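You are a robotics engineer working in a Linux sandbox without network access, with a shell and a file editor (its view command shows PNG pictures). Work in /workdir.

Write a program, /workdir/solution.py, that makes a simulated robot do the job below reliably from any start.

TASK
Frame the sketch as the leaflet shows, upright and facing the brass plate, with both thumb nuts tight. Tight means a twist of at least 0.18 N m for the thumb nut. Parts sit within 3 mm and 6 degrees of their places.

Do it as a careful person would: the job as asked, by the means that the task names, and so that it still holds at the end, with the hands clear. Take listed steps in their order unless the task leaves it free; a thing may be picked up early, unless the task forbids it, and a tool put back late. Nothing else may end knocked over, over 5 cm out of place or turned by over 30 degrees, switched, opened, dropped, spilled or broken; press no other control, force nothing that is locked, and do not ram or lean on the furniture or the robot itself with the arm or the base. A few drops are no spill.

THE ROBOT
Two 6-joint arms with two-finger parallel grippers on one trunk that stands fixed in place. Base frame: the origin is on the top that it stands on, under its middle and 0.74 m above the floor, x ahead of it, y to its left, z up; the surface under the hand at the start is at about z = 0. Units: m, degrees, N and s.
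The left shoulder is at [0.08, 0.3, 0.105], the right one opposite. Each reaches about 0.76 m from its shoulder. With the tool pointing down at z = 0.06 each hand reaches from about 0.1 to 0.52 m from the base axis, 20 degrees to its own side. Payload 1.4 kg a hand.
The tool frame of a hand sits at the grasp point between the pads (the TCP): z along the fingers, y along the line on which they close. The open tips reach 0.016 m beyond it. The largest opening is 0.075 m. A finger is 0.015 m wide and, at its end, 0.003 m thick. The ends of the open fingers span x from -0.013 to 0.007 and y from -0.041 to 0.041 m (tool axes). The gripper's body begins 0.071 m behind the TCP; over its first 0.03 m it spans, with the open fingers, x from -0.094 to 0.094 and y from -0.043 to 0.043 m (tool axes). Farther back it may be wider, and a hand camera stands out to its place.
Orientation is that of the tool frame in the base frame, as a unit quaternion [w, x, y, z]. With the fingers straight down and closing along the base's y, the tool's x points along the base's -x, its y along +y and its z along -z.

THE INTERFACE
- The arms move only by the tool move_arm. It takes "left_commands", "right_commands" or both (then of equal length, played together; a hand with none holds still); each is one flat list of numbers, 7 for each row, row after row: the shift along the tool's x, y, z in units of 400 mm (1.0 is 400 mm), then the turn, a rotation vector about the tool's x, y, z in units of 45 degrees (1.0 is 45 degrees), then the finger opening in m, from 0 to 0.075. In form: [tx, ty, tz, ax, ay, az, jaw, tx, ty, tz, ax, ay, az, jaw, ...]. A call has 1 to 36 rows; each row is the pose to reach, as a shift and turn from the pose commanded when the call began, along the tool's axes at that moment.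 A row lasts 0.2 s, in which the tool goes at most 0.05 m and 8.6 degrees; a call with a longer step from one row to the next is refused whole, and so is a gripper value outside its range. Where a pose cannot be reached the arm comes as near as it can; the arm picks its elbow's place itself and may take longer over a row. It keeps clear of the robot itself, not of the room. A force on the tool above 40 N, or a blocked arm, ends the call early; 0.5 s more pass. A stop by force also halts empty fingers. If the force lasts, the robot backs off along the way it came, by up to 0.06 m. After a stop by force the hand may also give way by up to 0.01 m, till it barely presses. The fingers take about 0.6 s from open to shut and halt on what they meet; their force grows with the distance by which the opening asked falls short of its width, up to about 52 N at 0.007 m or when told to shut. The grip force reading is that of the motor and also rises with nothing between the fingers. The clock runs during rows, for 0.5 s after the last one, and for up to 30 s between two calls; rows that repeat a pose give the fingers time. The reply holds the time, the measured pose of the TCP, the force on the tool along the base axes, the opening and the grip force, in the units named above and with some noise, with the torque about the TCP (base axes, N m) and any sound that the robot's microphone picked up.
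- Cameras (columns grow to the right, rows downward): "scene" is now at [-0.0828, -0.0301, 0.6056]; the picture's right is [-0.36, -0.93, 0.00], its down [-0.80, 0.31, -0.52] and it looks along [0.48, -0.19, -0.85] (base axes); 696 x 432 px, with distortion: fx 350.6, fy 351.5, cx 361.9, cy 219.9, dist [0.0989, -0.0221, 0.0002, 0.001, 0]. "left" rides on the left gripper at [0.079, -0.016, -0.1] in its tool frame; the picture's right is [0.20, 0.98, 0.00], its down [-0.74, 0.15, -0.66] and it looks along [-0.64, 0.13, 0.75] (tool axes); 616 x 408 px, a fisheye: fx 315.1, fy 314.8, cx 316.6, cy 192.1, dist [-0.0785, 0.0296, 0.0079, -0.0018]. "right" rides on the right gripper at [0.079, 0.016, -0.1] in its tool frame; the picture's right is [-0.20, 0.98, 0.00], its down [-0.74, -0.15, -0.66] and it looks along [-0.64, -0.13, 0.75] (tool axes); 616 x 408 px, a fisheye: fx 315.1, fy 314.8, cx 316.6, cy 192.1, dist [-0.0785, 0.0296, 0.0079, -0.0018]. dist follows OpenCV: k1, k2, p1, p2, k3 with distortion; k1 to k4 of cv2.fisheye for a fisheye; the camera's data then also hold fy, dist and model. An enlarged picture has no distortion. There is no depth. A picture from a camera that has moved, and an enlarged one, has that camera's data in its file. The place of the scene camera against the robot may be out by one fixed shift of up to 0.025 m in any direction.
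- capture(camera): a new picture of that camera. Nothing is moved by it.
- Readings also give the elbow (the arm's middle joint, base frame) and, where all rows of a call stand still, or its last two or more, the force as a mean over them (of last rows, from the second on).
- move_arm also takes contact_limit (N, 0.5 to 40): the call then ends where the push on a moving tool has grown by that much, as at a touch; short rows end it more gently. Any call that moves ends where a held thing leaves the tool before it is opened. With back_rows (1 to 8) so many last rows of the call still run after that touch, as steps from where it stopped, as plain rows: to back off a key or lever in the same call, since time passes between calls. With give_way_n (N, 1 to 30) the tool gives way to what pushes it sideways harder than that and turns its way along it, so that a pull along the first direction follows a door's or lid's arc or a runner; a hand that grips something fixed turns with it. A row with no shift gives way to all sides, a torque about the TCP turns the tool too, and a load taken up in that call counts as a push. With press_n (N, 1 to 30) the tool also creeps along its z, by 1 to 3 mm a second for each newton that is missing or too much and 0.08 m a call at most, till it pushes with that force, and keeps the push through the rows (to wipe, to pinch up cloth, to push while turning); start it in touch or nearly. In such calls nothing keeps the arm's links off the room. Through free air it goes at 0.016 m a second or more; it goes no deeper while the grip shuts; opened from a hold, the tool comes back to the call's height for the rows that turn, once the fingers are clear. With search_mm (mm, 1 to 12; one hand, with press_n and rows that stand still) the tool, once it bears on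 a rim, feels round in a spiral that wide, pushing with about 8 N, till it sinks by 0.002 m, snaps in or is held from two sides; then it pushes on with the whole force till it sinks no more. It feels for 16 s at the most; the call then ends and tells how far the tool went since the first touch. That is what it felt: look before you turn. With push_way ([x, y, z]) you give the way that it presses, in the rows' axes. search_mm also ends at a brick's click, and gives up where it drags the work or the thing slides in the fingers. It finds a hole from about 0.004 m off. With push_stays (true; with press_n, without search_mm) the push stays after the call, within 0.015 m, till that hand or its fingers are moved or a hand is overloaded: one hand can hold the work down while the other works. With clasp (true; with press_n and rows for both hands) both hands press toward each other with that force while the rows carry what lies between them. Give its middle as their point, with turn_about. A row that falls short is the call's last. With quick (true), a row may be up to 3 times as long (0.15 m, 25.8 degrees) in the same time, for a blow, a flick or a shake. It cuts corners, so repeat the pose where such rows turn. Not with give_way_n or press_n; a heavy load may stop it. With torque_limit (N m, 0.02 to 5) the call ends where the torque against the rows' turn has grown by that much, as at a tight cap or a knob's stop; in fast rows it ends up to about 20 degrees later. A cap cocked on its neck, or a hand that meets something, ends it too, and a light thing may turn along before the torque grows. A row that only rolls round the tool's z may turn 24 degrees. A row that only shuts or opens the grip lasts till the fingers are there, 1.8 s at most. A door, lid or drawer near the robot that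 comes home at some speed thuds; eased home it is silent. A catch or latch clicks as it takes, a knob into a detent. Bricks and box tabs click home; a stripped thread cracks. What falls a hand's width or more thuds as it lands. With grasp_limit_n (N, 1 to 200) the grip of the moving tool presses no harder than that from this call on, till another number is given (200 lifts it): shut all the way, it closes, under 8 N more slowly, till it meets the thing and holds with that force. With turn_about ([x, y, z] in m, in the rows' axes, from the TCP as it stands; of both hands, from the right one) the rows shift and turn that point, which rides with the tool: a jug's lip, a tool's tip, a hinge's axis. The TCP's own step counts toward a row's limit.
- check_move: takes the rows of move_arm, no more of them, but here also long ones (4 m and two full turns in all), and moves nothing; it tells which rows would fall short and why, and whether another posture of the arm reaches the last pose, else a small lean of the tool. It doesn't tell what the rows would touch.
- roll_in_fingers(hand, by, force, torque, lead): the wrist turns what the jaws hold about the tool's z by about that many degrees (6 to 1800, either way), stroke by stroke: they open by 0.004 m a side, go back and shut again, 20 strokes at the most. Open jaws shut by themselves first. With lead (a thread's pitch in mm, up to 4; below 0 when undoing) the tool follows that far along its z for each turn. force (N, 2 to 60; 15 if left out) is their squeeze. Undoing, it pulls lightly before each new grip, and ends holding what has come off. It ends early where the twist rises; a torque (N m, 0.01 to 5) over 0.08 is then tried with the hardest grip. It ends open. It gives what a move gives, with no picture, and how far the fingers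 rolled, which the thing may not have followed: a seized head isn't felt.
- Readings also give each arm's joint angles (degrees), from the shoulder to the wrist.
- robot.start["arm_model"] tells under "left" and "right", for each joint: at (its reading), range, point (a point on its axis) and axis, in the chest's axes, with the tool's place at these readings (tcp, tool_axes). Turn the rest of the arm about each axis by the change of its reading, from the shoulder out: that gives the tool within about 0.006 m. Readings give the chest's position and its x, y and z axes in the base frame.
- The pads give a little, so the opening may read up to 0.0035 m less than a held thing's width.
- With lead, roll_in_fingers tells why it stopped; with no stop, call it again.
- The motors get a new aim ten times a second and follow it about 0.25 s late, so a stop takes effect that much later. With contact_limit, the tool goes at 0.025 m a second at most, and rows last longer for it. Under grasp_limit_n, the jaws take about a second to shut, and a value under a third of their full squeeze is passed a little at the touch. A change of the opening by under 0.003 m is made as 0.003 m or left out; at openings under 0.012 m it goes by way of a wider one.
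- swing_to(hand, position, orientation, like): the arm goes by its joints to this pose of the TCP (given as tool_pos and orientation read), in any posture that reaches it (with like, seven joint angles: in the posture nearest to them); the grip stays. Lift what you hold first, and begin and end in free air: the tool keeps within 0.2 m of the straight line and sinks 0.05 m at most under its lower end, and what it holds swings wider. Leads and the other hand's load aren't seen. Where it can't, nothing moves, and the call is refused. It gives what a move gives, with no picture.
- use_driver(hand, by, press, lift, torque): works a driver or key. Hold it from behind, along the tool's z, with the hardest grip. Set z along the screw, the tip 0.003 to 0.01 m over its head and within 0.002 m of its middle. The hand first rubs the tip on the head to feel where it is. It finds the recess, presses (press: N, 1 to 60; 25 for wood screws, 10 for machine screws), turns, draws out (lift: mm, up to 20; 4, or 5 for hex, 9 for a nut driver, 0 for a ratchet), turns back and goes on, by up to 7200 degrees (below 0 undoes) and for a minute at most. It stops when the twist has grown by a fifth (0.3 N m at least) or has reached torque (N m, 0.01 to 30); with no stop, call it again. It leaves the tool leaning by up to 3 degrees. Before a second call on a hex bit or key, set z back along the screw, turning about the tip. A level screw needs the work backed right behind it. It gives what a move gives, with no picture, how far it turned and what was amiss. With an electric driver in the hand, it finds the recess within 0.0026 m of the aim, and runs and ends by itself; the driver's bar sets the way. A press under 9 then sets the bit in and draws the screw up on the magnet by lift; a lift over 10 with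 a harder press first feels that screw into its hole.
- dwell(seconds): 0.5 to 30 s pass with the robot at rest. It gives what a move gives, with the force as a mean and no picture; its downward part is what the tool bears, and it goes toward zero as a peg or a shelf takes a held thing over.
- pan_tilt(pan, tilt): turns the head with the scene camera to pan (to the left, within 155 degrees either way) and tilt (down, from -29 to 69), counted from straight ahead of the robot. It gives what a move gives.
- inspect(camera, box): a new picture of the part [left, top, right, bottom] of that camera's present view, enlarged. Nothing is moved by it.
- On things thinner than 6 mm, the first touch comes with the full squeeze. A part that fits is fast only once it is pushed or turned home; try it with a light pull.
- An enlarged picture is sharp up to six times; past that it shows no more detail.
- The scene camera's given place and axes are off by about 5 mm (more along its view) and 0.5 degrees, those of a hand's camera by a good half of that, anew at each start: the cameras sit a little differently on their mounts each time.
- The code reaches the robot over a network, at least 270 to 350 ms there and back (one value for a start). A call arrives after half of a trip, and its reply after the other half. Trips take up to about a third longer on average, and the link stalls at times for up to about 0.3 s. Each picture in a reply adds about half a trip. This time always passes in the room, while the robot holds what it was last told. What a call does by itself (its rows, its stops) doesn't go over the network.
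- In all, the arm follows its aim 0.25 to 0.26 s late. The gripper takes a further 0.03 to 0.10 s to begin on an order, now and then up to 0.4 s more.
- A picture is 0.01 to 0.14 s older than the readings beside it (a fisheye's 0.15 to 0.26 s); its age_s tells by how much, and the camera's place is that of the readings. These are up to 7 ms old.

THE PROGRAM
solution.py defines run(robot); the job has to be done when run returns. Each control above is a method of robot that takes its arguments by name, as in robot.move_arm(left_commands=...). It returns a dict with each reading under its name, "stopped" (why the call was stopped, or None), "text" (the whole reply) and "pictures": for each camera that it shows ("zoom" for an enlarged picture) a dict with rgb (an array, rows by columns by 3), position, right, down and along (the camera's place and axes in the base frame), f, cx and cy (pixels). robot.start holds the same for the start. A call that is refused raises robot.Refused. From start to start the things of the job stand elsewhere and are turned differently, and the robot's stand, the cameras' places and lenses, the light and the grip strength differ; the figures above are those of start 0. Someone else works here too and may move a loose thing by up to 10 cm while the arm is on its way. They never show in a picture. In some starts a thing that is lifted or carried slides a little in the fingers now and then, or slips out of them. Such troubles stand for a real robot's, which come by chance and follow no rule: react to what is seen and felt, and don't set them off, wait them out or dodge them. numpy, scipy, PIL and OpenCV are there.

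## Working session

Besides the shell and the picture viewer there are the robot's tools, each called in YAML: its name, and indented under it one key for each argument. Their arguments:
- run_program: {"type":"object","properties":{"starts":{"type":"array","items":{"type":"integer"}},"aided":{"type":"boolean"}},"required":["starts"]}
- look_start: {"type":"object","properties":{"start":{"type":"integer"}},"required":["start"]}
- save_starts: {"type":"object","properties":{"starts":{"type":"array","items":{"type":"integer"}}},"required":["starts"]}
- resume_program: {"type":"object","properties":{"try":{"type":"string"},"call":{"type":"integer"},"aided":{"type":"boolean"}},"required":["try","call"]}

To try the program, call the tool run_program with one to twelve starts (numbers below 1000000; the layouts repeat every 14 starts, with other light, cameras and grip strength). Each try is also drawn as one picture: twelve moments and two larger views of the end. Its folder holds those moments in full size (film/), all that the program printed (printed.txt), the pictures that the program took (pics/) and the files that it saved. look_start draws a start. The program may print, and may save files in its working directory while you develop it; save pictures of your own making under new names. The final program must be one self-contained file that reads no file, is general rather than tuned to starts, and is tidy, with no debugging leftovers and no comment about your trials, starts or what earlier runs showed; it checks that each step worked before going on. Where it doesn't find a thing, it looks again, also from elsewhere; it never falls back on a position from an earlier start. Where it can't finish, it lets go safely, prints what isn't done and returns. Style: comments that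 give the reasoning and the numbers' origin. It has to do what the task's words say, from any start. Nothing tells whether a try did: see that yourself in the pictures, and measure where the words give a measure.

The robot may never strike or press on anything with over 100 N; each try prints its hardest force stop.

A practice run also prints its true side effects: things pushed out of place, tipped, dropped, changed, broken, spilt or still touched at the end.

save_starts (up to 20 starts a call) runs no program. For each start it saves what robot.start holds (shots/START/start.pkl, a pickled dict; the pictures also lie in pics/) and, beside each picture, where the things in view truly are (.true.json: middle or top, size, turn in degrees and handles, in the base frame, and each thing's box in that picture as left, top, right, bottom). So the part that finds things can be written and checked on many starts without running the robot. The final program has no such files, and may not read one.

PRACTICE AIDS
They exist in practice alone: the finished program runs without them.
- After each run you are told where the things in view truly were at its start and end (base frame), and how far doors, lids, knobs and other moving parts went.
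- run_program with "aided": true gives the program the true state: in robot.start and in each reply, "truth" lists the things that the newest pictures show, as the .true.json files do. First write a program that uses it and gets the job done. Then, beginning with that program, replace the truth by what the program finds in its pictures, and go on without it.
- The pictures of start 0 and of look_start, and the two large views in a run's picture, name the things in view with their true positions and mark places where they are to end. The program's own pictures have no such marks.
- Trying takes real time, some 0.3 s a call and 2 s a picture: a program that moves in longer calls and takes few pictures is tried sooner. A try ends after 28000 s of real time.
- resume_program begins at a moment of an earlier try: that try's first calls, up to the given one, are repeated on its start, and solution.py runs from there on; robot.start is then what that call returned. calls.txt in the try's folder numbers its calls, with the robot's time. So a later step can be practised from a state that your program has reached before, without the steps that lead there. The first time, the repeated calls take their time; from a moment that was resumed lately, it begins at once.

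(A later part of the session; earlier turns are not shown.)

```bash
cd /workdir && cat src/50_arm.py src/70_plans.py
```

```text
# ---------------------------------------------------------------- the arm
# Its bulk is a set of balls (x, y, z, radius), fitted to its outline in pictures.

def finger_balls():
    """One finger, a flat triangle that thickens toward the palm, with its pad at y = 0."""
    balls = []
    for z, x0, x1, thick in ((14, -6, 6, 4), (9, -10, 7, 4.5), (3, -14, 7, 6), (-4, -20, 8, 7.5), (-13, -30, 9, 10),
                             (-24, -42, 9, 14), (-37, -60, 10, 19), (-50, -80, 11, 24), (-64, -94, 11, 28)):
        r = thick / 2
        balls += [(x, r, z, r) for x in np.linspace(x0 + r, x1 - r, int((x1 - x0) / (1.7 * r)) + 1)]
    return np.array(balls) * MM


FINGER = finger_balls()
PALM = np.array([(x, y, -82, 21) for x in (-74, -53, -32, -11) for y in (-24, 0, 24)]
                + [(-44, 0, z, 32) for z in (-115, -145, -175)] + [(-78, 0, -102, 22)]) * MM
CAMERA = np.array([(88, 17, -112, 18)] + [(x, 8 + x / 10, -119, 9) for x in (0, 16, 32, 48, 64)]) * MM
LIMBS = [np.array(balls) * MM for balls in (
    [(0, 0, -75, 55), (20, 0, -10, 60)],
    [(0, 0, 264, 60), (0, 0, 215, 56)] + [(0, 0, z, 42) for z in (165, 125, 85, 45)],
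    [(-55, 0, 40, 56)] + [(-60, 0, z, 40) for z in (90, 130, 170, 210)] + [(-60, 0, 245, 48)],
    [(0, 0, 40, 42), (-45, 0, 74, 40), (-72, 0, 74, 42)])]
POLE = np.array([(0, 0, 0, 62)] + [(-0.28 * z, 0, z, 30) for z in range(50, 450, 35)]) * MM   # it carries the head

# A slowly moving joint trails its command by this much, and by 0.14 degrees more for each N m that it bears.
FRICTION = np.array([0.45, 0.17, 0.15, 0.75, 0.8, 0.68]) * DEG
STIFFNESS = np.array([80, 80, 80, 10, 10, 10])   # N m a radian, from the sag under a known weight
OPEN = 0.075


class Trouble(Exception):
    """A step went wrong, but may be tried again."""


class Stopped(Trouble):
    """The robot ended a move early."""


class Camera(Node):
    def __init__(self, name, data, parent, local, sigmas):
        super().__init__(parent.belief, parent, local, sigmas)
        self.name, self.lens, self.table_colour = name, Lens(data), None


class Arm:
    def __init__(self, robot, belief, hand):
        self.robot, self.hand = robot, hand
        self.tool = Tool(belief, hand)
        self.note(robot.start)
        self.aim = self.q             # the joint angles last commanded
        self.lost = False             # a stop has made them uncertain
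        self.trim = np.zeros(6)       # what a command needs on top to end where it says
        self.jaw = min(self.width, OPEN)
        self.load = None
        data = robot.start["pictures"][hand]
        self.camera = Camera(hand, data, self.tool, inv(forward(hand, self.q)) @ given_pose(data), spread((2.5, 2.5, 5), 0.35))

    @property
    def q(self):
        return self.tool.q

    def note(self, reply):
        j = np.array(reply[self.hand + "_joint angles"])
        mirror = -1 if self.hand == "left" else 1
        q = np.array([mirror * j[0], j[1], j[3], j[4], mirror * (j[5] - 90), mirror * j[6]]) * DEG
        # The angles are rounded more coarsely than the TCP's place, so the latter corrects them.
        frames = link_frames(self.hand, q)
        slopes = (adjoint(shift(*-frames[6, :3, 3])) @ joint_twists(frames))[:3]
        miss = reply[self.hand + "_tool_pos"] - frames[6, :3, 3]
        self.tool.read(q + slopes.T @ np.linalg.solve(slopes @ slopes.T + 0.01 * np.eye(3), miss))
        self.width, self.reply = reply[self.hand + "_width"], reply

    def hand_balls(self, width):
        """Fingers first, in the tool's axes."""
        finger, mirror = FINGER + np.multiply.outer(width, [(0, 0.5, 0, 0)]), (1, -1, 1, 1)
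        rest = np.vstack([PALM, CAMERA * (mirror if self.hand == "left" else 1)])
        return np.concatenate([finger, finger * mirror, np.broadcast_to(rest, finger.shape[:-2] + rest.shape)], -2)

    def balls(self, q, width):
        """The hand's balls, then the limbs' from the wrist back to the foot. The width may be one for each posture."""
        frames = self.tool.frames(q)
        groups = [(6, self.hand_balls(width))] + list(enumerate(LIMBS))[::-1]
        centres = np.concatenate([apply(frames[..., link, :, :], balls[..., :3]) for link, balls in groups], -2)
        return centres, np.concatenate([self.hand_balls(0), *LIMBS[::-1]])[:, 3]

    @property
    def foot(self):
        return self.tool.frames(self.q)[0, :3, 3]

    def give(self, q):
        """How far the soft joints yield to the weight in the hand."""
        if self.load is None:
            return 0 * q
        frames = link_frames(self.hand, q)
        middle = apply(frames[..., 6, :, :] @ self.load.local, [self.load.shape.middle])
        torque = np.cross(middle - frames[..., :6, :3, 3], -9.81 * self.load.mass * EZ)
        return (torque * joint_axes(frames)).sum(-1) / STIFFNESS

    def would_reach(self, poses, jaw):
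        stops = np.vstack([self.aim, self.tool.readings_for(np.array(poses))])
        path = np.vstack([np.linspace(a, b, 13)[1:] for a, b in zip(stops, stops[1:])])
        moves = np.array([unstep(M) for M in inv(forward(self.hand, self.aim)) @ forward(self.hand, path)])
        for before, turn in zip(moves[:, 3:], moves[1:, 3:]):
            if norm(turn - before) > np.pi:   # it has wrapped round at a half turn
                turn *= 1 - 2 * np.pi / norm(turn)
        rows = np.c_[moves[:, :3] / 0.4, moves[:, 3:] / (45 * DEG), np.full(len(moves), jaw)]
        try:
            return "fall short" not in self.robot.check_move(**{self.hand + "_commands": rows.ravel().tolist()})["text"]
        except self.robot.Refused as refusal:
            log("check refused", refusal)
            return False

    def play(self, path, **options):
        """Commands one row for each set of joint angles."""
        path = np.array(path)
        stops = np.vstack([self.aim, np.clip(path + self.trim - self.give(path), Q_LOW - 0.5 * DEG, Q_HIGH + 0.5 * DEG)])
        poses = forward(self.hand, stops)
        moves = np.array([unstep(M) for M in inv(poses[:-1]) @ poses[1:]])
        counts = np.maximum(norm(moves[:, :3]) / 0.047, norm(moves[:, 3:]) / (8.2 * DEG)).astype(int) + 1   # a row's limits
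        path = np.vstack([np.linspace(a, b, n + 1)[1:] for a, b, n in zip(stops, stops[1:], counts)])
        while len(path):
            moves = np.array([unstep(M) for M in inv(forward(self.hand, self.aim)) @ forward(self.hand, path[:36])])
            # A rotation vector wraps round at a half turn, so a call ends well before that.
            moves = moves[np.maximum.accumulate(norm(moves[:, 3:])) < 120 * DEG]
            rows = np.c_[moves[:, :3] / 0.4, moves[:, 3:] / (45 * DEG), np.full(len(moves), self.jaw)]
            try:
                reply = self.robot.move_arm(**{self.hand + "_commands": rows.ravel().tolist()}, **options)
            except self.robot.Refused as refusal:
                raise Trouble(f"a move was refused ({refusal})")
            self.note(reply)
            self.aim, path = path[len(moves) - 1], path[len(moves):]
            if reply["stopped"] or "out of reach" in reply["text"]:
                self.lose_aim()
                raise Stopped(reply["stopped"] or "the arm fell short")

    def lose_aim(self):
        """After a stop the robot has set a command of its own. The motors' effort tells how far off that lies."""
        frames = link_frames(self.hand, self.q)
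        effort = np.r_[self.reply[self.hand + "_contact_force"], self.reply[self.hand + "_torque"]]
        self.aim = self.q - effort @ adjoint(shift(*-frames[6, :3, 3])) @ joint_twists(frames) / STIFFNESS
        self.lost = True

    def find_aim(self):
        """In free air, the arm settles where the command truly is."""
        for _ in range(2 * self.lost):
            goal = np.clip(self.wanted, Q_LOW + 4 * DEG, Q_HIGH - 4 * DEG)
            self.rock(goal)
            self.aim = self.aim + self.q - goal
        self.lost = False

    @property
    def wanted(self):
        """The readings that the present command stands for."""
        return self.aim - self.trim + self.give(self.aim)

    def glide(self, *stops, pace=1.0):
        """Through these joint angles in free air, easing in and out at each."""
        path = [self.wanted]
        for stop in stops:
            start = path[-1]
            poses = forward(self.hand, np.linspace(start, stop, 9))
            moves = np.array([unstep(M) for M in inv(poses[:-1]) @ poses[1:]])
            # At the eased move's fastest, a row goes 40 mm or turns 7 degrees.
            rows = 8 * np.pi / 2 * max(norm(moves[:, :3]).max() / 0.04, norm(moves[:, 3:]).max() / (7 * DEG))
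            fractions = (1 - np.cos(np.linspace(0, np.pi, int(rows / pace) + 3)[1:])) / 2
            path += list(start + np.outer(fractions, stop - start))
        self.play(path[1:] + path[-1:])

    def friction(self, q):
        return FRICTION + 0.14 * DEG * abs(gravity_load(link_frames(self.hand, q)) + self.give(q) * STIFFNESS)

    def follow(self, path, **options):
        """Keeps close to a path of readings, each joint commanded ahead by its friction."""
        travel = np.gradient(np.vstack([self.q, path]), axis=0)[1:] * len(path)
        led = path + self.friction(path) * np.clip(travel / (0.4 * DEG), -1, 1)
        self.play([*led, *[led[-1]] * 4, path[-1]], **options)

    def straight(self, M, mm_a_row=6):
        """Takes the true tool along a straight line to the pose M."""
        move = unstep(inv(self.tool.pose) @ M)
        rows = int(max(norm(move[:3]) / (mm_a_row * MM), norm(move[3:]) / (mm_a_row * 0.5 * DEG))) + 2
        path = self.tool.readings_for(between(self.tool.pose, M, np.arange(1, rows + 1) / rows))
        if range_left(path).min() < -1.5 * DEG:
            raise Trouble("a straight move is out of reach")
        self.follow(np.clip(path, Q_LOW, Q_HIGH))

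    def rock(self, q, rocked=True):
        """Friction would leave each joint up to a degree short. Rocking them about the goal, less and less,
        leaves about a tenth."""
        if abs(q - self.wanted).max() > 1.5 * DEG:
            self.glide(q)
        swings = np.convolve(np.repeat([1.5, -1.4, 1.3, -1.2, 1.1, -1, 0.9, -0.8, 0.7, -0.6, 0.5, 0], 3), [0.5, 0.5])[:36]
        self.play(q + np.outer(swings, np.maximum(self.friction(q) * (1.1, 0.8, 1.15, 1, 1.1, 1.3), 0.5 * DEG) * rocked))

    def settle(self, q, joints=6):
        """Rocks the first so many joints to these readings. What they still miss is put down to the trim."""
        rocked = np.arange(6) < joints
        self.rock(q, rocked)
        miss = (q - self.q) * rocked
        self.trim = np.clip(self.trim + np.where(abs(miss) > 0.25 * DEG, 0.85, 0.4) * miss, -2.5 * DEG, 2.5 * DEG)

    def point_slopes(self, point):
        """How each joint moves a point that rides with the tool: 3x6."""
        return (adjoint(shift(*-point)) @ joint_twists(self.tool.frames(self.q)))[:3]

    def dip(self, points, depths):
        """Lowers each point by at least its depth, by the shoulder alone. At the shoulder's height
        that is straight down, and friction, which holds the other joints, can't lead it astray."""
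        turn = max(-depth / self.point_slopes(point)[2, 1] for point, depth in zip(points, depths))
        self.follow(self.q + np.outer(np.linspace(0, turn, 7)[1:], np.eye(6)[1]))

    def rise(self, height):
        """Straight up by that much, or as far as the joints allow."""
        path = self.tool.readings_for(np.array([shift(z=z) @ self.tool.pose for z in np.linspace(0, height, 10)[1:]]))
        path = path[np.minimum.accumulate(range_left(path)) > min(range_left(self.q), 0) - 1.5 * DEG]
        if len(path):
            self.follow(np.clip(path, Q_LOW, Q_HIGH))

    def set_jaw(self, width):
        self.jaw = min(width, OPEN)
        self.play([self.wanted] * 4)
# ---------------------------------------------------------------- where the arm can go

def on_the_table(points):
    """The part of the top on which things may be put down."""
    return (points[..., 0] > 0.0) & (points[..., 1] > -0.56)


class Room:
    """What the arm has to keep clear of. places maps parts to their poses, real or imagined.
    The robot itself keeps the hand off its foot, mostly by less than the usual berth."""

    def __init__(self, scene, places, berth=0.02):
        self.scene, self.arm, self.places, self.berth, self.foot = scene, scene.arm, places, berth, scene.arm.foot
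        self.boxes = [(inv(M), (lo + hi) / 2, (hi - lo) / 2) for part, M in places.items() for lo, hi in part.shape.hull]
        idle = np.c_[scene.idle_arm.balls(scene.idle_arm.q, OPEN)]
        self.balls = np.vstack([idle[idle[:, 3] > 12 * MM] + (0, 0, 0, 10 * MM), POLE])

    @classmethod
    def now(cls, scene, without=(), berth=0.02):
        return cls(scene, {part: part.pose for part in scene.parts() if part not in (scene.arm.load, *without)}, berth)

    def changed(self, places, without=()):
        return Room(self.scene, {part: M for part, M in {**self.places, **places}.items() if part not in without}, self.berth)

    def gaps(self, centres, radii):
        """The distance from each ball to the nearest thing, the table aside."""
        x, y, z = np.moveaxis(centres, -1, 0)
        # The leaflet leans back just beyond the farthest part; other work lies to the left of the parts.
        far, left = self.scene.bounds
        gap = np.minimum(np.maximum(far + 0.35 * z - x, z - 0.28), np.maximum(left - y, z - 0.11))
        off = centres - self.foot * (1, 1, 0)
        column, plate = np.maximum(norm(off[..., :2]) - 0.058, z - 0.16), norm(np.maximum(abs(off) - (0.046, 0.11, 0.016), 0))
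        gap = np.minimum(gap, np.minimum(column, plate) - self.berth)
        flat = centres.reshape(-1, 3)
        gap = np.minimum(gap.ravel(), (cdist(flat, self.balls[:, :3]) - self.balls[:, 3]).min(1))
        low = flat[:, 2] < 0.25
        flat, nearest = flat[low], gap[low]
        for M, middle, half in self.boxes:
            nearest = np.minimum(nearest, norm(np.maximum(abs(apply(M, flat) - middle) - half, 0)))
        gap[low] = nearest
        return gap.reshape(x.shape) - radii

    def clearance(self, q, width, load=None, held=None, table=0.0):
        """The least gap at each posture. held is the load's pose in the tool; table is added to gaps above it."""
        frames, (centres, radii) = self.arm.tool.frames(q), self.arm.balls(q, width)
        centres, radii = centres[..., :-5, :], radii[:-5]   # the last five make up the shoulder
        if load is not None:
            skin = apply(frames[..., 6, :, :] @ held, load.shape.skin)
            centres, radii = np.concatenate([skin, centres], -2), np.r_[np.full(skin.shape[-2], 1 * MM), radii]
        # All but the last twelve, which make up the limbs, may meet the upper arm.
        off = apply(inv(frames[..., 1, :, :]), centres[..., :-12, :])
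        off[..., 2] -= np.clip(off[..., 2], 0, 0.264)
        own = (norm(off) - 0.045 - radii[:-12]).min(-1) - min(self.berth, 0)
        return np.minimum(np.minimum(self.gaps(centres, radii), centres[..., 2] - radii + table).min(-1), own)

    def route(self, start, goal, width, load=None, held=None):
        """Joint angles to stop at on a clear way to the goal, or None. A heavy load stays low and level."""
        rng, heavy = np.random.default_rng(0), load is not None and load.mass > 0.2
        ends = self.clearance(np.array([start, goal]), width, load, held)

        def via(fraction, wildness):
            q = start + fraction * (goal - start)
            change = rng.normal(size=6) * wildness * np.array([25, 20, 20, 0, 0 if heavy else 15, 40]) * DEG
            change[1:3] -= rng.uniform(0, 1, 2) ** (1 + 2 * heavy) * np.array([30, 12]) * DEG
            change[3] = -change[1] - change[2]
            return np.clip(q + change, Q_LOW + 3 * DEG, Q_HIGH - 3 * DEG)

        def cost(way):
            stops = np.array([start, *way])
            height = forward(self.arm.hand, stops)[:, 2, 3].max()
            return norm(np.diff(stops, axis=0) * (1, 1.5, 1.5, 0.5, 0.5, 0.4)).sum() + 25 * heavy * height

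        def clear(way, margin, tight_for=0.0):
            stops = [start, *way]
            path = np.vstack([np.linspace(a, b, int(abs(b - a).max() / (2.5 * DEG)) + 2) for a, b in zip(stops, way)])
            run = np.r_[0, np.cumsum(norm(np.diff(forward(self.arm.hand, path)[:, :3, 3], axis=0)))]
            # Near its ends the way may be as tight as they are.
            near_ends = np.maximum(ends + 0.2 * (np.c_[run, run[-1] - run] - tight_for), np.minimum(ends, 6 * MM))
            need = np.minimum(margin, near_ends.min(1)) - 2 * MM
            return all((self.clearance(path[part], width, load, held) > need[part]).all()
                       for part in (slice(2, None, 5), slice(None)))

        if clear([goal], 0.02):
            return [goal]
        for margin, wildness, tight_for in ((0.02, 0.25, 0), (0.02, 1.0, 0), (0.012, 0.6, 0), (0.014, 0.2, 0.04), (0.01, 0.5, 0.06)):
            ways = [[via(rng.uniform(), wildness), goal] for _ in range(60)]
            ways += [[via(rng.uniform(-0.1, 0.3), wildness / 2), via(rng.uniform(0.7, 1.1), wildness / 2), goal]
                     for _ in range(140)]
            for way in sorted(ways, key=cost):
                if clear(way, margin, tight_for):
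                    return way
        return None


# ---------------------------------------------------------------- grips

class Grip:
    """The tool's pose on a part. With turn 0 the fingers close along the part's y and lean toward its +x."""

    def __init__(self, x, z, turn, lean, width, cost, back=0):
        self.pose = shift(x * MM, 0, z * MM) @ spin(2, turn * DEG) @ spin(1, -lean * DEG) @ DOWN @ shift(z=-back * MM)
        self.width, self.cost = width * MM, cost
        self.opening = max(width + 20, 32) * MM   # on the way to the part


# The wrist can't point the fingers straight down above about 0.18 m, so tall lifts need a leaning grip.
SIDE_GRIPS = [Grip(0, 82, turn, lean, 24 if turn % 180 else 36, abs(abs(lean) - 28) / 20 + 0.3 * (turn % 180 > 0) + back / 8, back)
              for turn in (0, 90, 180, 270) for lean in range(-56, 64, 7) for back in (0, 8)]
# Taken lower down, it can be lifted even from beside the arm's foot.
SIDE_GRIPS += [Grip(0, z, turn, lean, 24 if turn % 180 else 36, (100 - z) / 5)
               for z in (67, 52) for turn in (0, 90, 180, 270) for lean in (-28, -14, 0, 14, 28)]
# Straight across its middle, a lying side can be taken anywhere, but not stood up.
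SIDE_GRIPS += [Grip(0, 51, turn, lean, 24 if turn % 180 else 36, 12, back=8) for turn in (0, 90, 180, 270) for lean in (-90, 90)]
# On low parts the fingertips, 16 mm beyond the TCP, stay 3 mm above the table.
RAIL_GRIPS = [Grip(x, 3 + 16 * np.cos(lean * DEG) + 6 * abs(np.sin(lean * DEG)), turn, lean, 36, abs(lean - 10) / 20 + abs(x) / 25)
              for turn in (0, 180) for x in (-40, -20, 0, 20, 40) for lean in range(-20, 41, 10)]
# Leaning by 15 degrees puts the wrist right above the nut, so that the arm hardly moves while it turns it.
NUT_GRIPS = [Grip(0, 3 + 16 * np.cos(lean * DEG) + 6 * abs(np.sin(lean * DEG)), 0, lean, 26, abs(lean - 15) / 6)
             for lean in (15, 25, 0, -7, -15, -30, -45)]
# The base is too wide for the jaws. Pinched along its length, a rod bears its weight without swinging.
BASE_GRIPS = [Grip(x, 100, turn, lean, 6, abs(lean) / 10)
              for x in (-79, 79) for turn in (90, 270) for lean in (-15, 0, 15, 30)]


def sheet_grips(*heights):
    """Sheets are taken near the top edge, so that the fingers needn't go far in between them."""
    return [Grip(-way * x, z, 90 - way * 90, lean, 2.9, abs(lean - 28) / 15 + x / 40 + (96 - z) / 14)
            for z in heights for way in (1, -1) for x in (0, 20, 40) for lean in range(14, 57, 7)]


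def grip_costs(room, part, poses, rise, roughly=False):
    """For each of the part's poses and each grip, how awkward it is to hold it there and rise above;
    infinite if it can't be done. Roughly, only the arm's reach counts."""
    grips = part.grips
    hands = np.asarray(poses)[..., None, :, :] @ np.array([grip.pose for grip in grips])
    q = room.arm.tool.readings_for(np.stack([hands, shift(z=rise) @ hands]))
    spare = range_left(q).min(0) / DEG
    # A wrist turned far sideways nears its singular posture.
    costs = np.where(spare > 2.5, np.maximum(9 - spare, 0) / 2 + abs(q[..., 4]).max(0) ** 2, np.inf)
    fine = np.isfinite(costs)
    if fine.any() and not roughly:
        openings = np.broadcast_to([grip.opening for grip in grips], fine.shape)[fine]
        gap = room.changed({}, without=[part]).clearance(q[:, fine], openings, table=6 * MM).min(0) / MM
        costs[fine] += np.where(gap > 4, np.maximum(12 - gap, 0) / 3, np.inf)
    return costs + [grip.cost / 2 for grip in grips]


def pick_costs(room, part, poses, roughly=False):
    """Likewise for taking it up: one row for each of its twins."""
    return grip_costs(room, part, np.asarray(poses)[..., None, :, :] @ np.array(part.shape.twins), part.lift, roughly)


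@dataclass
class Carry:
    cost: float
    twin: np.ndarray   # which of the part's look-alike poses the grip refers to
    grip: Grip
    goal: np.ndarray


def best_carry(part, picks, places, goals):
    """Joins pick_costs with the grip_costs at the goals."""
    costs = picks[:, None] + places
    twin, goal, grip = np.unravel_index(costs.argmin(), costs.shape)
    return Carry(costs.min(), part.shape.twins[twin], part.grips[grip], goals[goal])


def free_spots(room, part, rest):
    """Poses on the table with room about them, and how much each is to be avoided."""
    radius, azimuth, yaw = np.mgrid[0.2:0.42:0.035, -80:90:8, 0:360 / part.shape.turn_symmetry:30].reshape(3, -1)
    spots = spin(2, azimuth * DEG) @ shift(1) @ spin(2, yaw * DEG)
    spots[:, :2, 3] = spots[:, :2, 3] * radius[:, None] + room.foot[:2]
    skin = apply(rest, part.shape.skin)
    outline = apply(spots, skin[skin[:, 2] < 2 * MM]) + 0.01 * EZ
    gap = room.changed({}, without=[part]).gaps(outline, 0).min(1)
    fine = (gap > 0.025) & on_the_table(outline).all(1)
    spots, costs = spots[fine] @ rest, (np.maximum(0.07 - gap, 0) * 40 + abs(radius - 0.29) * 8)[fine]
    costs += 3 * norm(spots[:, :2, 3] - part.pose[:2, 3])
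    return spots[np.argsort(costs)[:360]], np.sort(costs)[:360]


def plan_stopover(room, part, picks, places=None, later=None):
    """A carry to a spot on the table from which the goal is in easy reach, or else to any good spot.
    places are the grip_costs at the goal; later is the other arm's room, if that is to take the part from there."""
    def total(spots, roughly):
        there = grip_costs(room, part, spots, part.lift, roughly)
        again = pick_costs(later or room, part, spots, roughly or later is not None).min(-2)
        onward = again.min(-1) if places is None else np.minimum((again + places.min(0)).min(-1), again.min(-1) + 20)
        return (picks.min(0) + there).min(-1) + np.minimum(onward, 30), there

    # A side that lies is stood up if that can be done.
    for rest in [np.eye(4)] + [part.rest(part.pose)] * int(abs(part.pose[2, 2]) < 0.3):
        spots, costs = free_spots(room, part, rest)
        for batch in np.array_split(np.argsort(costs + total(spots, True)[0]), len(spots) // 12 + 1)[:8]:
            totals, there = total(spots[batch], False)
            if np.isfinite(totals).any():
                best = (totals + costs[batch]).argmin()
                carry = best_carry(part, picks, there[best, None], spots[batch[best], None])
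                carry.cost = totals[best] + costs[batch[best]]
                return carry
    return None


# ---------------------------------------------------------------- where to build the frame
# The parts' seats in the base's axes, and from how far above they are lowered.

SIDE_SEATS = {end: shift(end * (ROD_X - HOLE_X), 0, POCKET_FLOOR) @ spin(2, (1 - end) * np.pi / 2) for end in (1, -1)}
SHEET_SEATS = [shift(0, groove * GROOVE_PITCH, BASE_TOP) for groove in (1, 0, -1)]
RAIL_SEAT = shift(z=SIDE_TOP)
NUT_SEATS = {end: shift(end * ROD_X, 0, SIDE_TOP + 14 * MM) for end in (1, -1)}
SIDE_RISE, SHEET_RISE, RAIL_RISE, NUT_RISE = (ROD_TOP - POCKET_FLOOR + 5 * MM, SIDE_TOP - BASE_TOP + 14 * MM,
                                              ROD_TOP - SIDE_TOP + 5 * MM, ROD_TOP - SIDE_TOP - 9 * MM)


TURNS = spin(2, np.arange(0, 360, 15) * DEG)


def building_costs(scene, room, sites, roughly):
    """How awkward all steps would be with the base at these sites (at one site, unless roughly)."""
    costs = 0
    for end, seat in SIDE_SEATS.items():
        costs += grip_costs(room, scene.sides[0], sites @ seat, SIDE_RISE, roughly).min(-1)
    if not roughly:
        room = room.changed({side: sites @ seat for side, seat in zip(scene.sides, SIDE_SEATS.values())})
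    for sheet, seat in zip(scene.sheets, SHEET_SEATS):
        costs += (pick_costs(room, sheet, sheet.stance, roughly).min(0) + grip_costs(room, sheet, sites @ seat, SHEET_RISE, roughly)).min(-1)
        room = room.changed({}, without=[sheet])
    costs += grip_costs(room, scene.rail, sites @ RAIL_SEAT, RAIL_RISE, roughly).min(-1)
    for seat in NUT_SEATS.values():
        costs += grip_costs(room, scene.nuts[0], (sites @ seat)[..., None, :, :] @ TURNS[::2], NUT_RISE, roughly).min((-1, -2))
        # The fingers need a good part of a turn for each stroke.
        reach = range_left(room.arm.tool.readings_for((sites @ shift(z=6 * MM) @ seat)[..., None, :, :] @ TURNS @ NUT_GRIPS[0].pose))
        costs += 24 / np.maximum((reach > 2 * DEG).sum(-1) - 1, 0.1)
    # The head's camera sees the frame best to the left of the arm.
    azimuth = heading(sites[..., :2, 3] - room.foot[:2]) / DEG
    return costs + np.maximum(40 - azimuth, 0) / 6


def in_the_way(room, sites, margin=0.025):
    """For each part, at which sites it would be too near the base."""
    near = {}
    for part, M in room.places.items():
        skin = apply(inv(sites) @ M, part.shape.skin[::3])
        near[part] = norm(np.maximum(abs(skin[..., :2]) - (0.105, 0.04), 0)).min(-1) < margin
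    return near


def plan_site(scene):
    """The site for the base, and the parts that have to make way for it."""
    base, room = scene.base, Room.now(scene, without=[scene.base])
    radius, azimuth, turn = np.mgrid[0.23:0.36:0.015, -60:85:6, 120:241:12].reshape(3, -1)
    sites = spin(2, azimuth * DEG) @ shift(1) @ spin(2, turn * DEG)
    sites[:, :2, 3] = sites[:, :2, 3] * radius[:, None] + room.foot[:2]
    outline = apply(sites, base.shape.skin[base.shape.skin[:, 2] == 0]) + 0.01 * EZ
    fixed = Room(scene, {scene.rack: scene.rack.pose})
    sites = sites[(fixed.gaps(outline, 0).min(1) > 0.022) & on_the_table(outline).all(1)]
    sites = np.concatenate([base.pose[None], sites])
    movable = [scene.rail, *scene.sides, *scene.nuts]
    blocked = np.array([in_the_way(room, sites)[part] for part in movable]).T
    blocked[0] = False
    effort = 3 * blocked.sum(1) + 5 * norm(sites[:, :2, 3] - base.pose[:2, 3]) + 2 * (np.arange(len(sites)) > 0)
    # Only sites near the least effort can win, which saves working out the others.
    picks = pick_costs(room, base, base.pose)[0]
    effort += np.minimum((picks + grip_costs(room, base, sites, base.lift, True)).min(-1), 6) * (np.arange(len(sites)) > 0)
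    rough = np.full(len(sites), np.inf)
    for batch in np.array_split(np.argsort(effort), len(sites) // 100 + 1):
        if effort[batch[0]] + 4 < rough.min():
            rough[batch] = effort[batch] + building_costs(scene, room, sites[batch], True)
    best, now = (np.inf, None, []), {part: min(pick_costs(Room.now(scene), part, part.pose).min(), 12) for part in movable}
    for i in np.argsort(rough)[:60]:
        if rough[i] < best[0]:
            moved = list(itertools.compress(movable, blocked[i]))
            there = room.changed({base: sites[i]}, without=moved)
            cost = effort[i] + building_costs(scene, there, sites[i], False)
            for part in movable if cost < best[0] else ():
                cost += now[part] if part in moved else min(pick_costs(there, part, part.pose).min(), 12)
            if cost < best[0]:
                log("site", round(rough[i], 1), round(cost, 1), round(effort[i], 1), fmt(sites[i]), len(moved))
                best = (cost, sites[i], moved)
    return best[1:]
```

```bash
cd /workdir && cat src/80_handling.py
```

```text
# ---------------------------------------------------------------- finding and handling the parts

class Unfinished(Exception):
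    """The job can't go on."""


HOVER = 4 * MM   # the rocking stays within this


class Handler(Scene):
    # The hand's camera looks straight down from 0.37 m, with the hand well above everything.
    LOOKOUT = np.array([0, -20, 100, 86, -20, 100]) * DEG
    TURNS = np.array([-90, -55, -20, 15, 50])

    def go(self, goal):
        """To these readings by a clear way."""
        arm = self.arm
        arm.find_aim()
        held = arm.load and arm.load.seen_from(arm.tool)
        way = Room.now(self, berth=0).route(arm.q, goal, arm.jaw if arm.load is None else arm.width, arm.load, held)
        if way is None:
            raise Trouble("no clear way for the arm")
        arm.glide(*way, pace=1.0 if arm.load is None else 0.7)

    def survey(self, turns):
        """Looks the table over with both cameras and finds the parts that aren't known."""
        arm, pictures = self.arm, []
        arm.jaw = 4 * MM   # shut fingers hide the least
        for turn in sorted(turns, reverse=bool(arm.q[0] > 0)):
            goal = self.LOOKOUT + turn * DEG * np.eye(6)[0]
            if pictures:
                arm.glide(goal)
            else:
                self.go(goal)
            if turn in (min(turns), max(turns)):
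                pictures.append(self.overview(self.head))
                self.find([self.base, self.rail], pictures, [self.head], 1)
            pictures.append(self.overview(arm.camera))
        # Each part that is found takes its colour out of the search for the others.
        self.find(self.loose, pictures, [self.head], 1)
        self.find(self.loose, pictures, [self.head, arm.camera], 4)

    def set_bounds(self):
        corners = np.vstack([part.corners() for part in self.parts()])
        self.bounds = np.array([corners[:, 0].max() + 0.015, max(0.13, corners[:, 1].max() + 0.06)])

    def take_stock(self):
        """Someone may have moved a thing. Whatever isn't in its place is searched for."""
        for part in self.loose:
            if part.parent is self.table:
                whole = len(Match.all_in_view(part.shape, part.seen_from(self.head)))
                if len(self.in_view(self.head, part)) > 0.4 * whole and not self.still_there(self.head, part):
                    part.parent = None
        if self.base.found + self.rack.found == 1:
            self.find([self.base, self.rack], [self.overview(self.head)], [self.head], 2)
        for turns in (self.TURNS, self.TURNS + 17):
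            if self.arm.load is None and not all(part.found for part in self.loose):
                self.survey(turns)

    def still_there(self, camera, part):
        """Looks for the part where it was, and then a little wider."""
        for wider in (False, True):
            if wider and part.parent is self.table:
                part.slide(5, 5)
            if self.look(camera, part) is not False:
                return True
        return False

    def find(self, parts, pictures, cameras, tries):
        for part in parts:
            for _, spot, rests in [] if part.found else self.candidates(part, pictures)[:tries]:
                if any((camera is self.head or self.view_from_above(part, spot @ rests[0]))
                       and self.confirm(part, spot, rests, camera) for camera in cameras):
                    if part is self.rack:
                        self.find_sheets()
                    break

    def find_sheets(self):
        """The rack's front is the long side toward the robot."""
        rack = self.rack
        if rack.found and rack.pose[:2, 1] @ rack.pose[:2, 3] < 0:
            rack.hand_to(self.table, twin=spin(2, np.pi))
        for sheet in self.sheets:
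            if sheet.parent in (None, rack):
                self.expect_in_rack(sheet)

    def slot_of(self, sheet):
        """The sketch has the back slot and the pane the front one."""
        return shift(0, (1 - self.sheets.index(sheet)) * SLOT_PITCH, SLOT_FLOOR)

    def expect_in_rack(self, sheet):
        sheet.put(self.rack, self.slot_of(sheet) @ spin(0, -3 * DEG), spread((1, 0.7, 0.2), (2.5, 0.1, 0.4)))

    def view_from_above(self, part, M):
        """Brings the hand's camera to where it sees a part at the pose M."""
        arm = self.arm
        middle = apply(M, part.shape.middle)
        # What lies ahead of the fingers, or to a side of that, is in the clear part of the picture.
        turn, lean, sway = np.mgrid[0:360:15, -45:31:15, -40:41:20].reshape(3, -1) * DEG
        aimed = pose(p=middle) @ spin(2, turn) @ spin(1, lean) @ spin(0, sway) @ DOWN
        offsets = np.array(list(itertools.product([0], (0, -0.07, 0.07), (-0.09, -0.115, -0.14, -0.165, -0.2))))
        views = np.concatenate([aimed @ shift(*offset) for offset in offsets])
        q, eyes = arm.tool.readings_for(views), (views @ arm.camera.local)[:, :3, 3]
        costs = abs(norm((eyes - middle)[:, :2]) - 0.11) * 20 + norm(q - arm.q) / 3 + np.repeat(abs(offsets[:, 1]), len(aimed)) * 10
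        high = views[:, 2, 3] > 0.135   # above a side that hasn't been found yet
        room = Room.now(self, berth=0.005).changed({part: M})
        for i in sorted(np.nonzero(high & (range_left(q) > 3 * DEG))[0], key=costs.__getitem__):
            blocked = any(behind_boxes(apply(inv(N), [middle]), apply(inv(N), eyes[i]), other.shape.hull)[0]
                          for other, N in room.places.items() if other is not part)
            limbs = np.c_[arm.balls(q[i], arm.jaw)][-8:]
            if not blocked and not behind_balls(middle[None], eyes[i], limbs)[0] and room.clearance(q[i], arm.jaw) > 0.025:
                self.go(q[i])
                return True
        return False

    # -- taking and moving

    def tool_for(self, M):
        """The tool's pose that gives the held part the pose M."""
        return M @ self.arm.tool.seen_from(self.arm.load)

    def readings_for(self, M):
        q = self.arm.tool.readings_for(M)
        if range_left(q) < -1 * DEG:
            raise Trouble("a pose is out of reach")
        return np.clip(q, Q_LOW, Q_HIGH)

    def make_sure(self, part, camera=None):
        if not self.still_there(camera or self.arm.camera, part):
            (self.rack if part.parent is self.rack else part).parent = None
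            raise Trouble(f"the {part.name} isn't where it was")

    def take(self, part, carry, opening=None):
        """Grips the part and lifts it."""
        arm, tool, grip = self.arm, self.arm.tool, carry.grip
        part.hand_to(part.parent, carry.twin)
        arm.jaw = opening or grip.opening

        def above():
            return shift(z=part.lift) @ pose((part.stance @ grip.pose)[:3, :3], (part.pose @ grip.pose)[:3, 3])

        self.go(self.readings_for(above()))
        self.make_sure(part)
        if abs((inv(above()) @ tool.pose)[1, 3]) > 3 * MM:
            arm.straight(above())
        arm.straight(part.stance @ grip.pose)
        log("down", fmt(inv(part.stance @ grip.pose) @ tool.pose))
        self.make_sure(part)
        if norm((inv(part.stance @ grip.pose) @ tool.pose)[:3, 3]) > 8 * MM:
            raise Trouble(f"the fingers didn't get down to the {part.name}")
        part.hand_to(tool, part.rock)
        arm.set_jaw(0)
        log("width", arm.width, arm.reply["right_grasp_force"])
        if not -4.5 * MM < arm.width - grip.width < 3 * MM or arm.width < 1 * MM:
            raise Trouble(f"the fingers missed the {part.name}")
        arm.load, self.grip = part, grip
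        self.squeeze(part, grip)
        arm.straight(shift(z=part.lift) @ tool.pose)
        self.check_hold()

    def squeeze(self, part, grip):
        """The pads centre the part and turn it flat against them."""
        slopes = (adjoint(inv(grip.pose)) / spread(0.3, 0.5)[:, None])[[1, 3, 5]]
        part.loosen(spread(2, 2.5))
        self.belief.update(part, self.arm.tool, lambda M: (slopes @ unstep(grip.pose @ M), slopes))

    def check_hold(self, *others):
        """Measures anew how the part lies in the fingers, since it may slide along the pads at any time."""
        arm, part = self.arm, self.arm.load
        for slide in (1, 3, 7):
            part.loosen(spread((2.5 * slide, 0.1, 2.5 * slide), (0.15, 1.5 * slide, 0.15)), arm.tool.seen_from(part))
            if part is self.base:   # its rod may roll between the pads
                part.loosen(spread(0, (0, 0, 3 * slide)), shift(*self.grip.pose[:3, 3]))
            if self.look(arm.camera, part, *others) is not False:
                return
        raise Trouble(f"the {part.name} isn't in the fingers as it was")

    def watch(self, *targets):
        """Measures the held part and what it is to go into, from the hand and from the head."""
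        self.check_hold(*targets)
        self.look(self.head, self.arm.load, *targets)

    def aim(self, part_pose, point, tolerance, *targets):
        """Holds the part so that a dip takes it through the pose part_pose(), with its point within the tolerance."""
        arm, part = self.arm, self.arm.load

        def goal():
            q = self.readings_for(self.tool_for(part_pose()))
            q[1] += HOVER / arm.point_slopes(apply(part_pose(), point))[2, 1]
            return q, arm.tool.frames(q)[6] @ part.seen_from(arm.tool)

        def miss():
            return apply(inv(goal()[1]) @ part.pose, point) - point

        def aimed(slack):
            turn = unstep(inv(goal()[1]) @ part.pose)[3:]
            return (abs(miss()) < slack * np.array(tolerance)).all(), (abs(turn) < slack * np.array([0.6, 0.8, 0.3]) * DEG).all()

        for _ in range(5):
            for _ in range(4):
                if aimed(1)[1]:
                    # The wrist is left as it is, and the big joints alone bring the point to its place.
                    change = np.linalg.solve(arm.point_slopes(apply(part.pose, point))[:, :3], -part.pose[:3, :3] @ miss())
                    arm.settle(arm.q + np.r_[change, 0, 0, 0], joints=3)
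                else:
                    arm.settle(goal()[0])
                log("  settled", miss() / MM, fmt(inv(goal()[1]) @ part.pose), arm.trim / DEG)
                if all(aimed(1)):
                    break
            self.watch(*targets)
            log("  watched", miss() / MM, fmt(inv(goal()[1]) @ part.pose), np.sqrt(np.diag(part.doubt(targets[0]))) / spread(1, 1))
            if all(aimed(1.4)):
                return

    def let_go(self, parent, width=None):
        """Opens the fingers and draws them straight up."""
        arm, part = self.arm, self.arm.load
        part.hand_to(parent)
        arm.load = None
        arm.set_jaw(width or self.grip.opening)
        arm.rise(part.lift)

    def set_down(self, goal):
        """Puts the held part on the table."""
        arm, part = self.arm, self.arm.load
        self.go(self.readings_for(self.tool_for(shift(z=part.lift) @ goal)))
        self.check_hold()
        arm.straight(self.tool_for(shift(z=-2 * MM) @ goal), mm_a_row=4)
        log("on spot", fmt(inv(goal) @ part.pose))
        self.let_go(self.table)
        spot = on_table(*apply(part.pose, part.shape.middle)[:2], heading((part.pose @ inv(goal))[:3, 0]))
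        part.put(self.table, spot @ part.rest(goal))
        part.slide(2, 2)
        self.make_sure(part)

    def picks(self, part, without=()):
        """The pick_costs for a part where it is. Near its foot, the robot is asked whether it would go there."""
        cramped, tight, roomy = (pick_costs(Room.now(self, without, berth), part, part.stance) for berth in (-0.012, 0.002, 0.035))
        costs = np.minimum(tight, cramped + 4)
        inward = (self.arm.foot - part.pose[:3, 3]) * (1, 1, 0)
        stance = shift(*inward / norm(inward) * 3 * MM) @ part.stance   # with some room for errors
        doubtful = sorted(zip(*np.nonzero(np.isfinite(costs) & ~np.isfinite(roomy))), key=costs.__getitem__)
        for n, (twin, grip) in enumerate(doubtful):
            hand = stance @ part.shape.twins[twin] @ part.grips[grip].pose
            fine = n < 80 and self.arm.would_reach([shift(z=part.lift) @ hand, hand], part.grips[grip].opening)
            costs[twin, grip] += 1 if fine else np.inf
        log("asked", part.name, len(doubtful), sum(np.isfinite(costs[i]) for i in doubtful), costs.min())
        # After a setback, chance helps to choose another way.
        return costs + np.random.default_rng(self.setbacks).uniform(0, self.setbacks, costs.shape)

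    def move(self, part, carry):
        self.take(part, carry)
        self.set_down(carry.goal)

    def put_aside(self, part, keep_free=()):
        """keep_free are pairs of a part and a pose which has to stay free for it."""
        carry = plan_stopover(Room.now(self).changed(dict(keep_free)), part, self.picks(part))
        if carry is None:
            raise Trouble(f"the {part.name} can't be put aside")
        self.move(part, carry)

    def put_back(self):
        """Frees the hand, on the nearest spot that suits its grip."""
        part, room = self.arm.load, Room.now(self)
        for rest in itertools.chain(*part.shape.rests):
            spots, costs = free_spots(room, part, rest)
            q = self.arm.tool.readings_for(self.tool_for(np.array([spots, shift(z=part.lift) @ spots])))
            for i in [i for i in np.nonzero(range_left(q).min(0) > 2 * DEG)[0] if norm(q[1, i] - self.arm.q) < 2.5][:40]:
                if room.clearance(q[:, i], self.grip.opening, table=6 * MM).min() > 5 * MM:
                    return self.set_down(spots[i])
        raise Trouble(f"there is no place for the {part.name}")

    def make_reachable(self, part):
        """Clears away the neighbour that is in the hand's way, or has the left arm bring the part nearer."""
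        others = [other for other in (self.rail, *self.sides, *self.nuts) if other.parent is self.table and other is not part]
        for other in sorted(others, key=lambda other: norm(other.pose[:3, 3] - part.pose[:3, 3]))[:2]:
            if self.picks(part, without=[other]).min() < self.picks(part).min() and np.isfinite(self.picks(other).min()):
                return self.put_aside(other, [(Part(Belief(), "", other.shape), other.pose)])
        if part in self.sheets:
            raise Trouble(f"the {part.name} is out of reach")
        self.go(self.LOOKOUT - 55 * DEG * np.eye(6)[0])
        later = Room.now(self)
        self.change_arms()
        self.go(self.LOOKOUT - 30 * DEG * np.eye(6)[0])
        self.look(self.arm.camera, part)
        carry = plan_stopover(Room.now(self), part, self.picks(part), later=later)
        if carry is None:
            raise Trouble(f"the {part.name} is out of reach")
        self.move(part, carry)
        self.change_arms()

    def change_arms(self):
        if self.arm.hand == "left":
            self.go(self.LOOKOUT + 30 * DEG * np.eye(6)[0])
        self.arm, self.idle_arm = self.idle_arm, self.arm

    def fetch(self, part, goals, rise):
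        """Takes the part so that it can be lowered onto one of the goals, which is returned.
        Where no grip suits both places, it is put down on the way and taken anew."""
        for _ in range(4):
            room = Room.now(self)
            # The fingers are meant to come near the sheets that are in the frame.
            framed = [sheet for sheet in self.sheets if sheet.parent is self.base]
            picks, places = self.picks(part), grip_costs(room.changed({}, framed), part, goals, rise)
            carry = best_carry(part, picks, places, goals)
            stopover = plan_stopover(room, part, picks, places) if carry.cost > 5 and part not in self.sheets else None
            log("plan", carry.cost, fmt(carry.grip.pose), stopover and (stopover.cost, fmt(stopover.grip.pose), fmt(stopover.goal)))
            if np.isfinite(carry.cost) and (stopover is None or carry.cost < stopover.cost + 2):
                self.take(part, carry)
                return carry.goal
            if not np.isfinite(places).any():
                break
            if stopover is None:
                self.make_reachable(part)
            else:
                self.move(part, stopover)
        raise Trouble(f"the {part.name} can't be taken so that it fits")
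```

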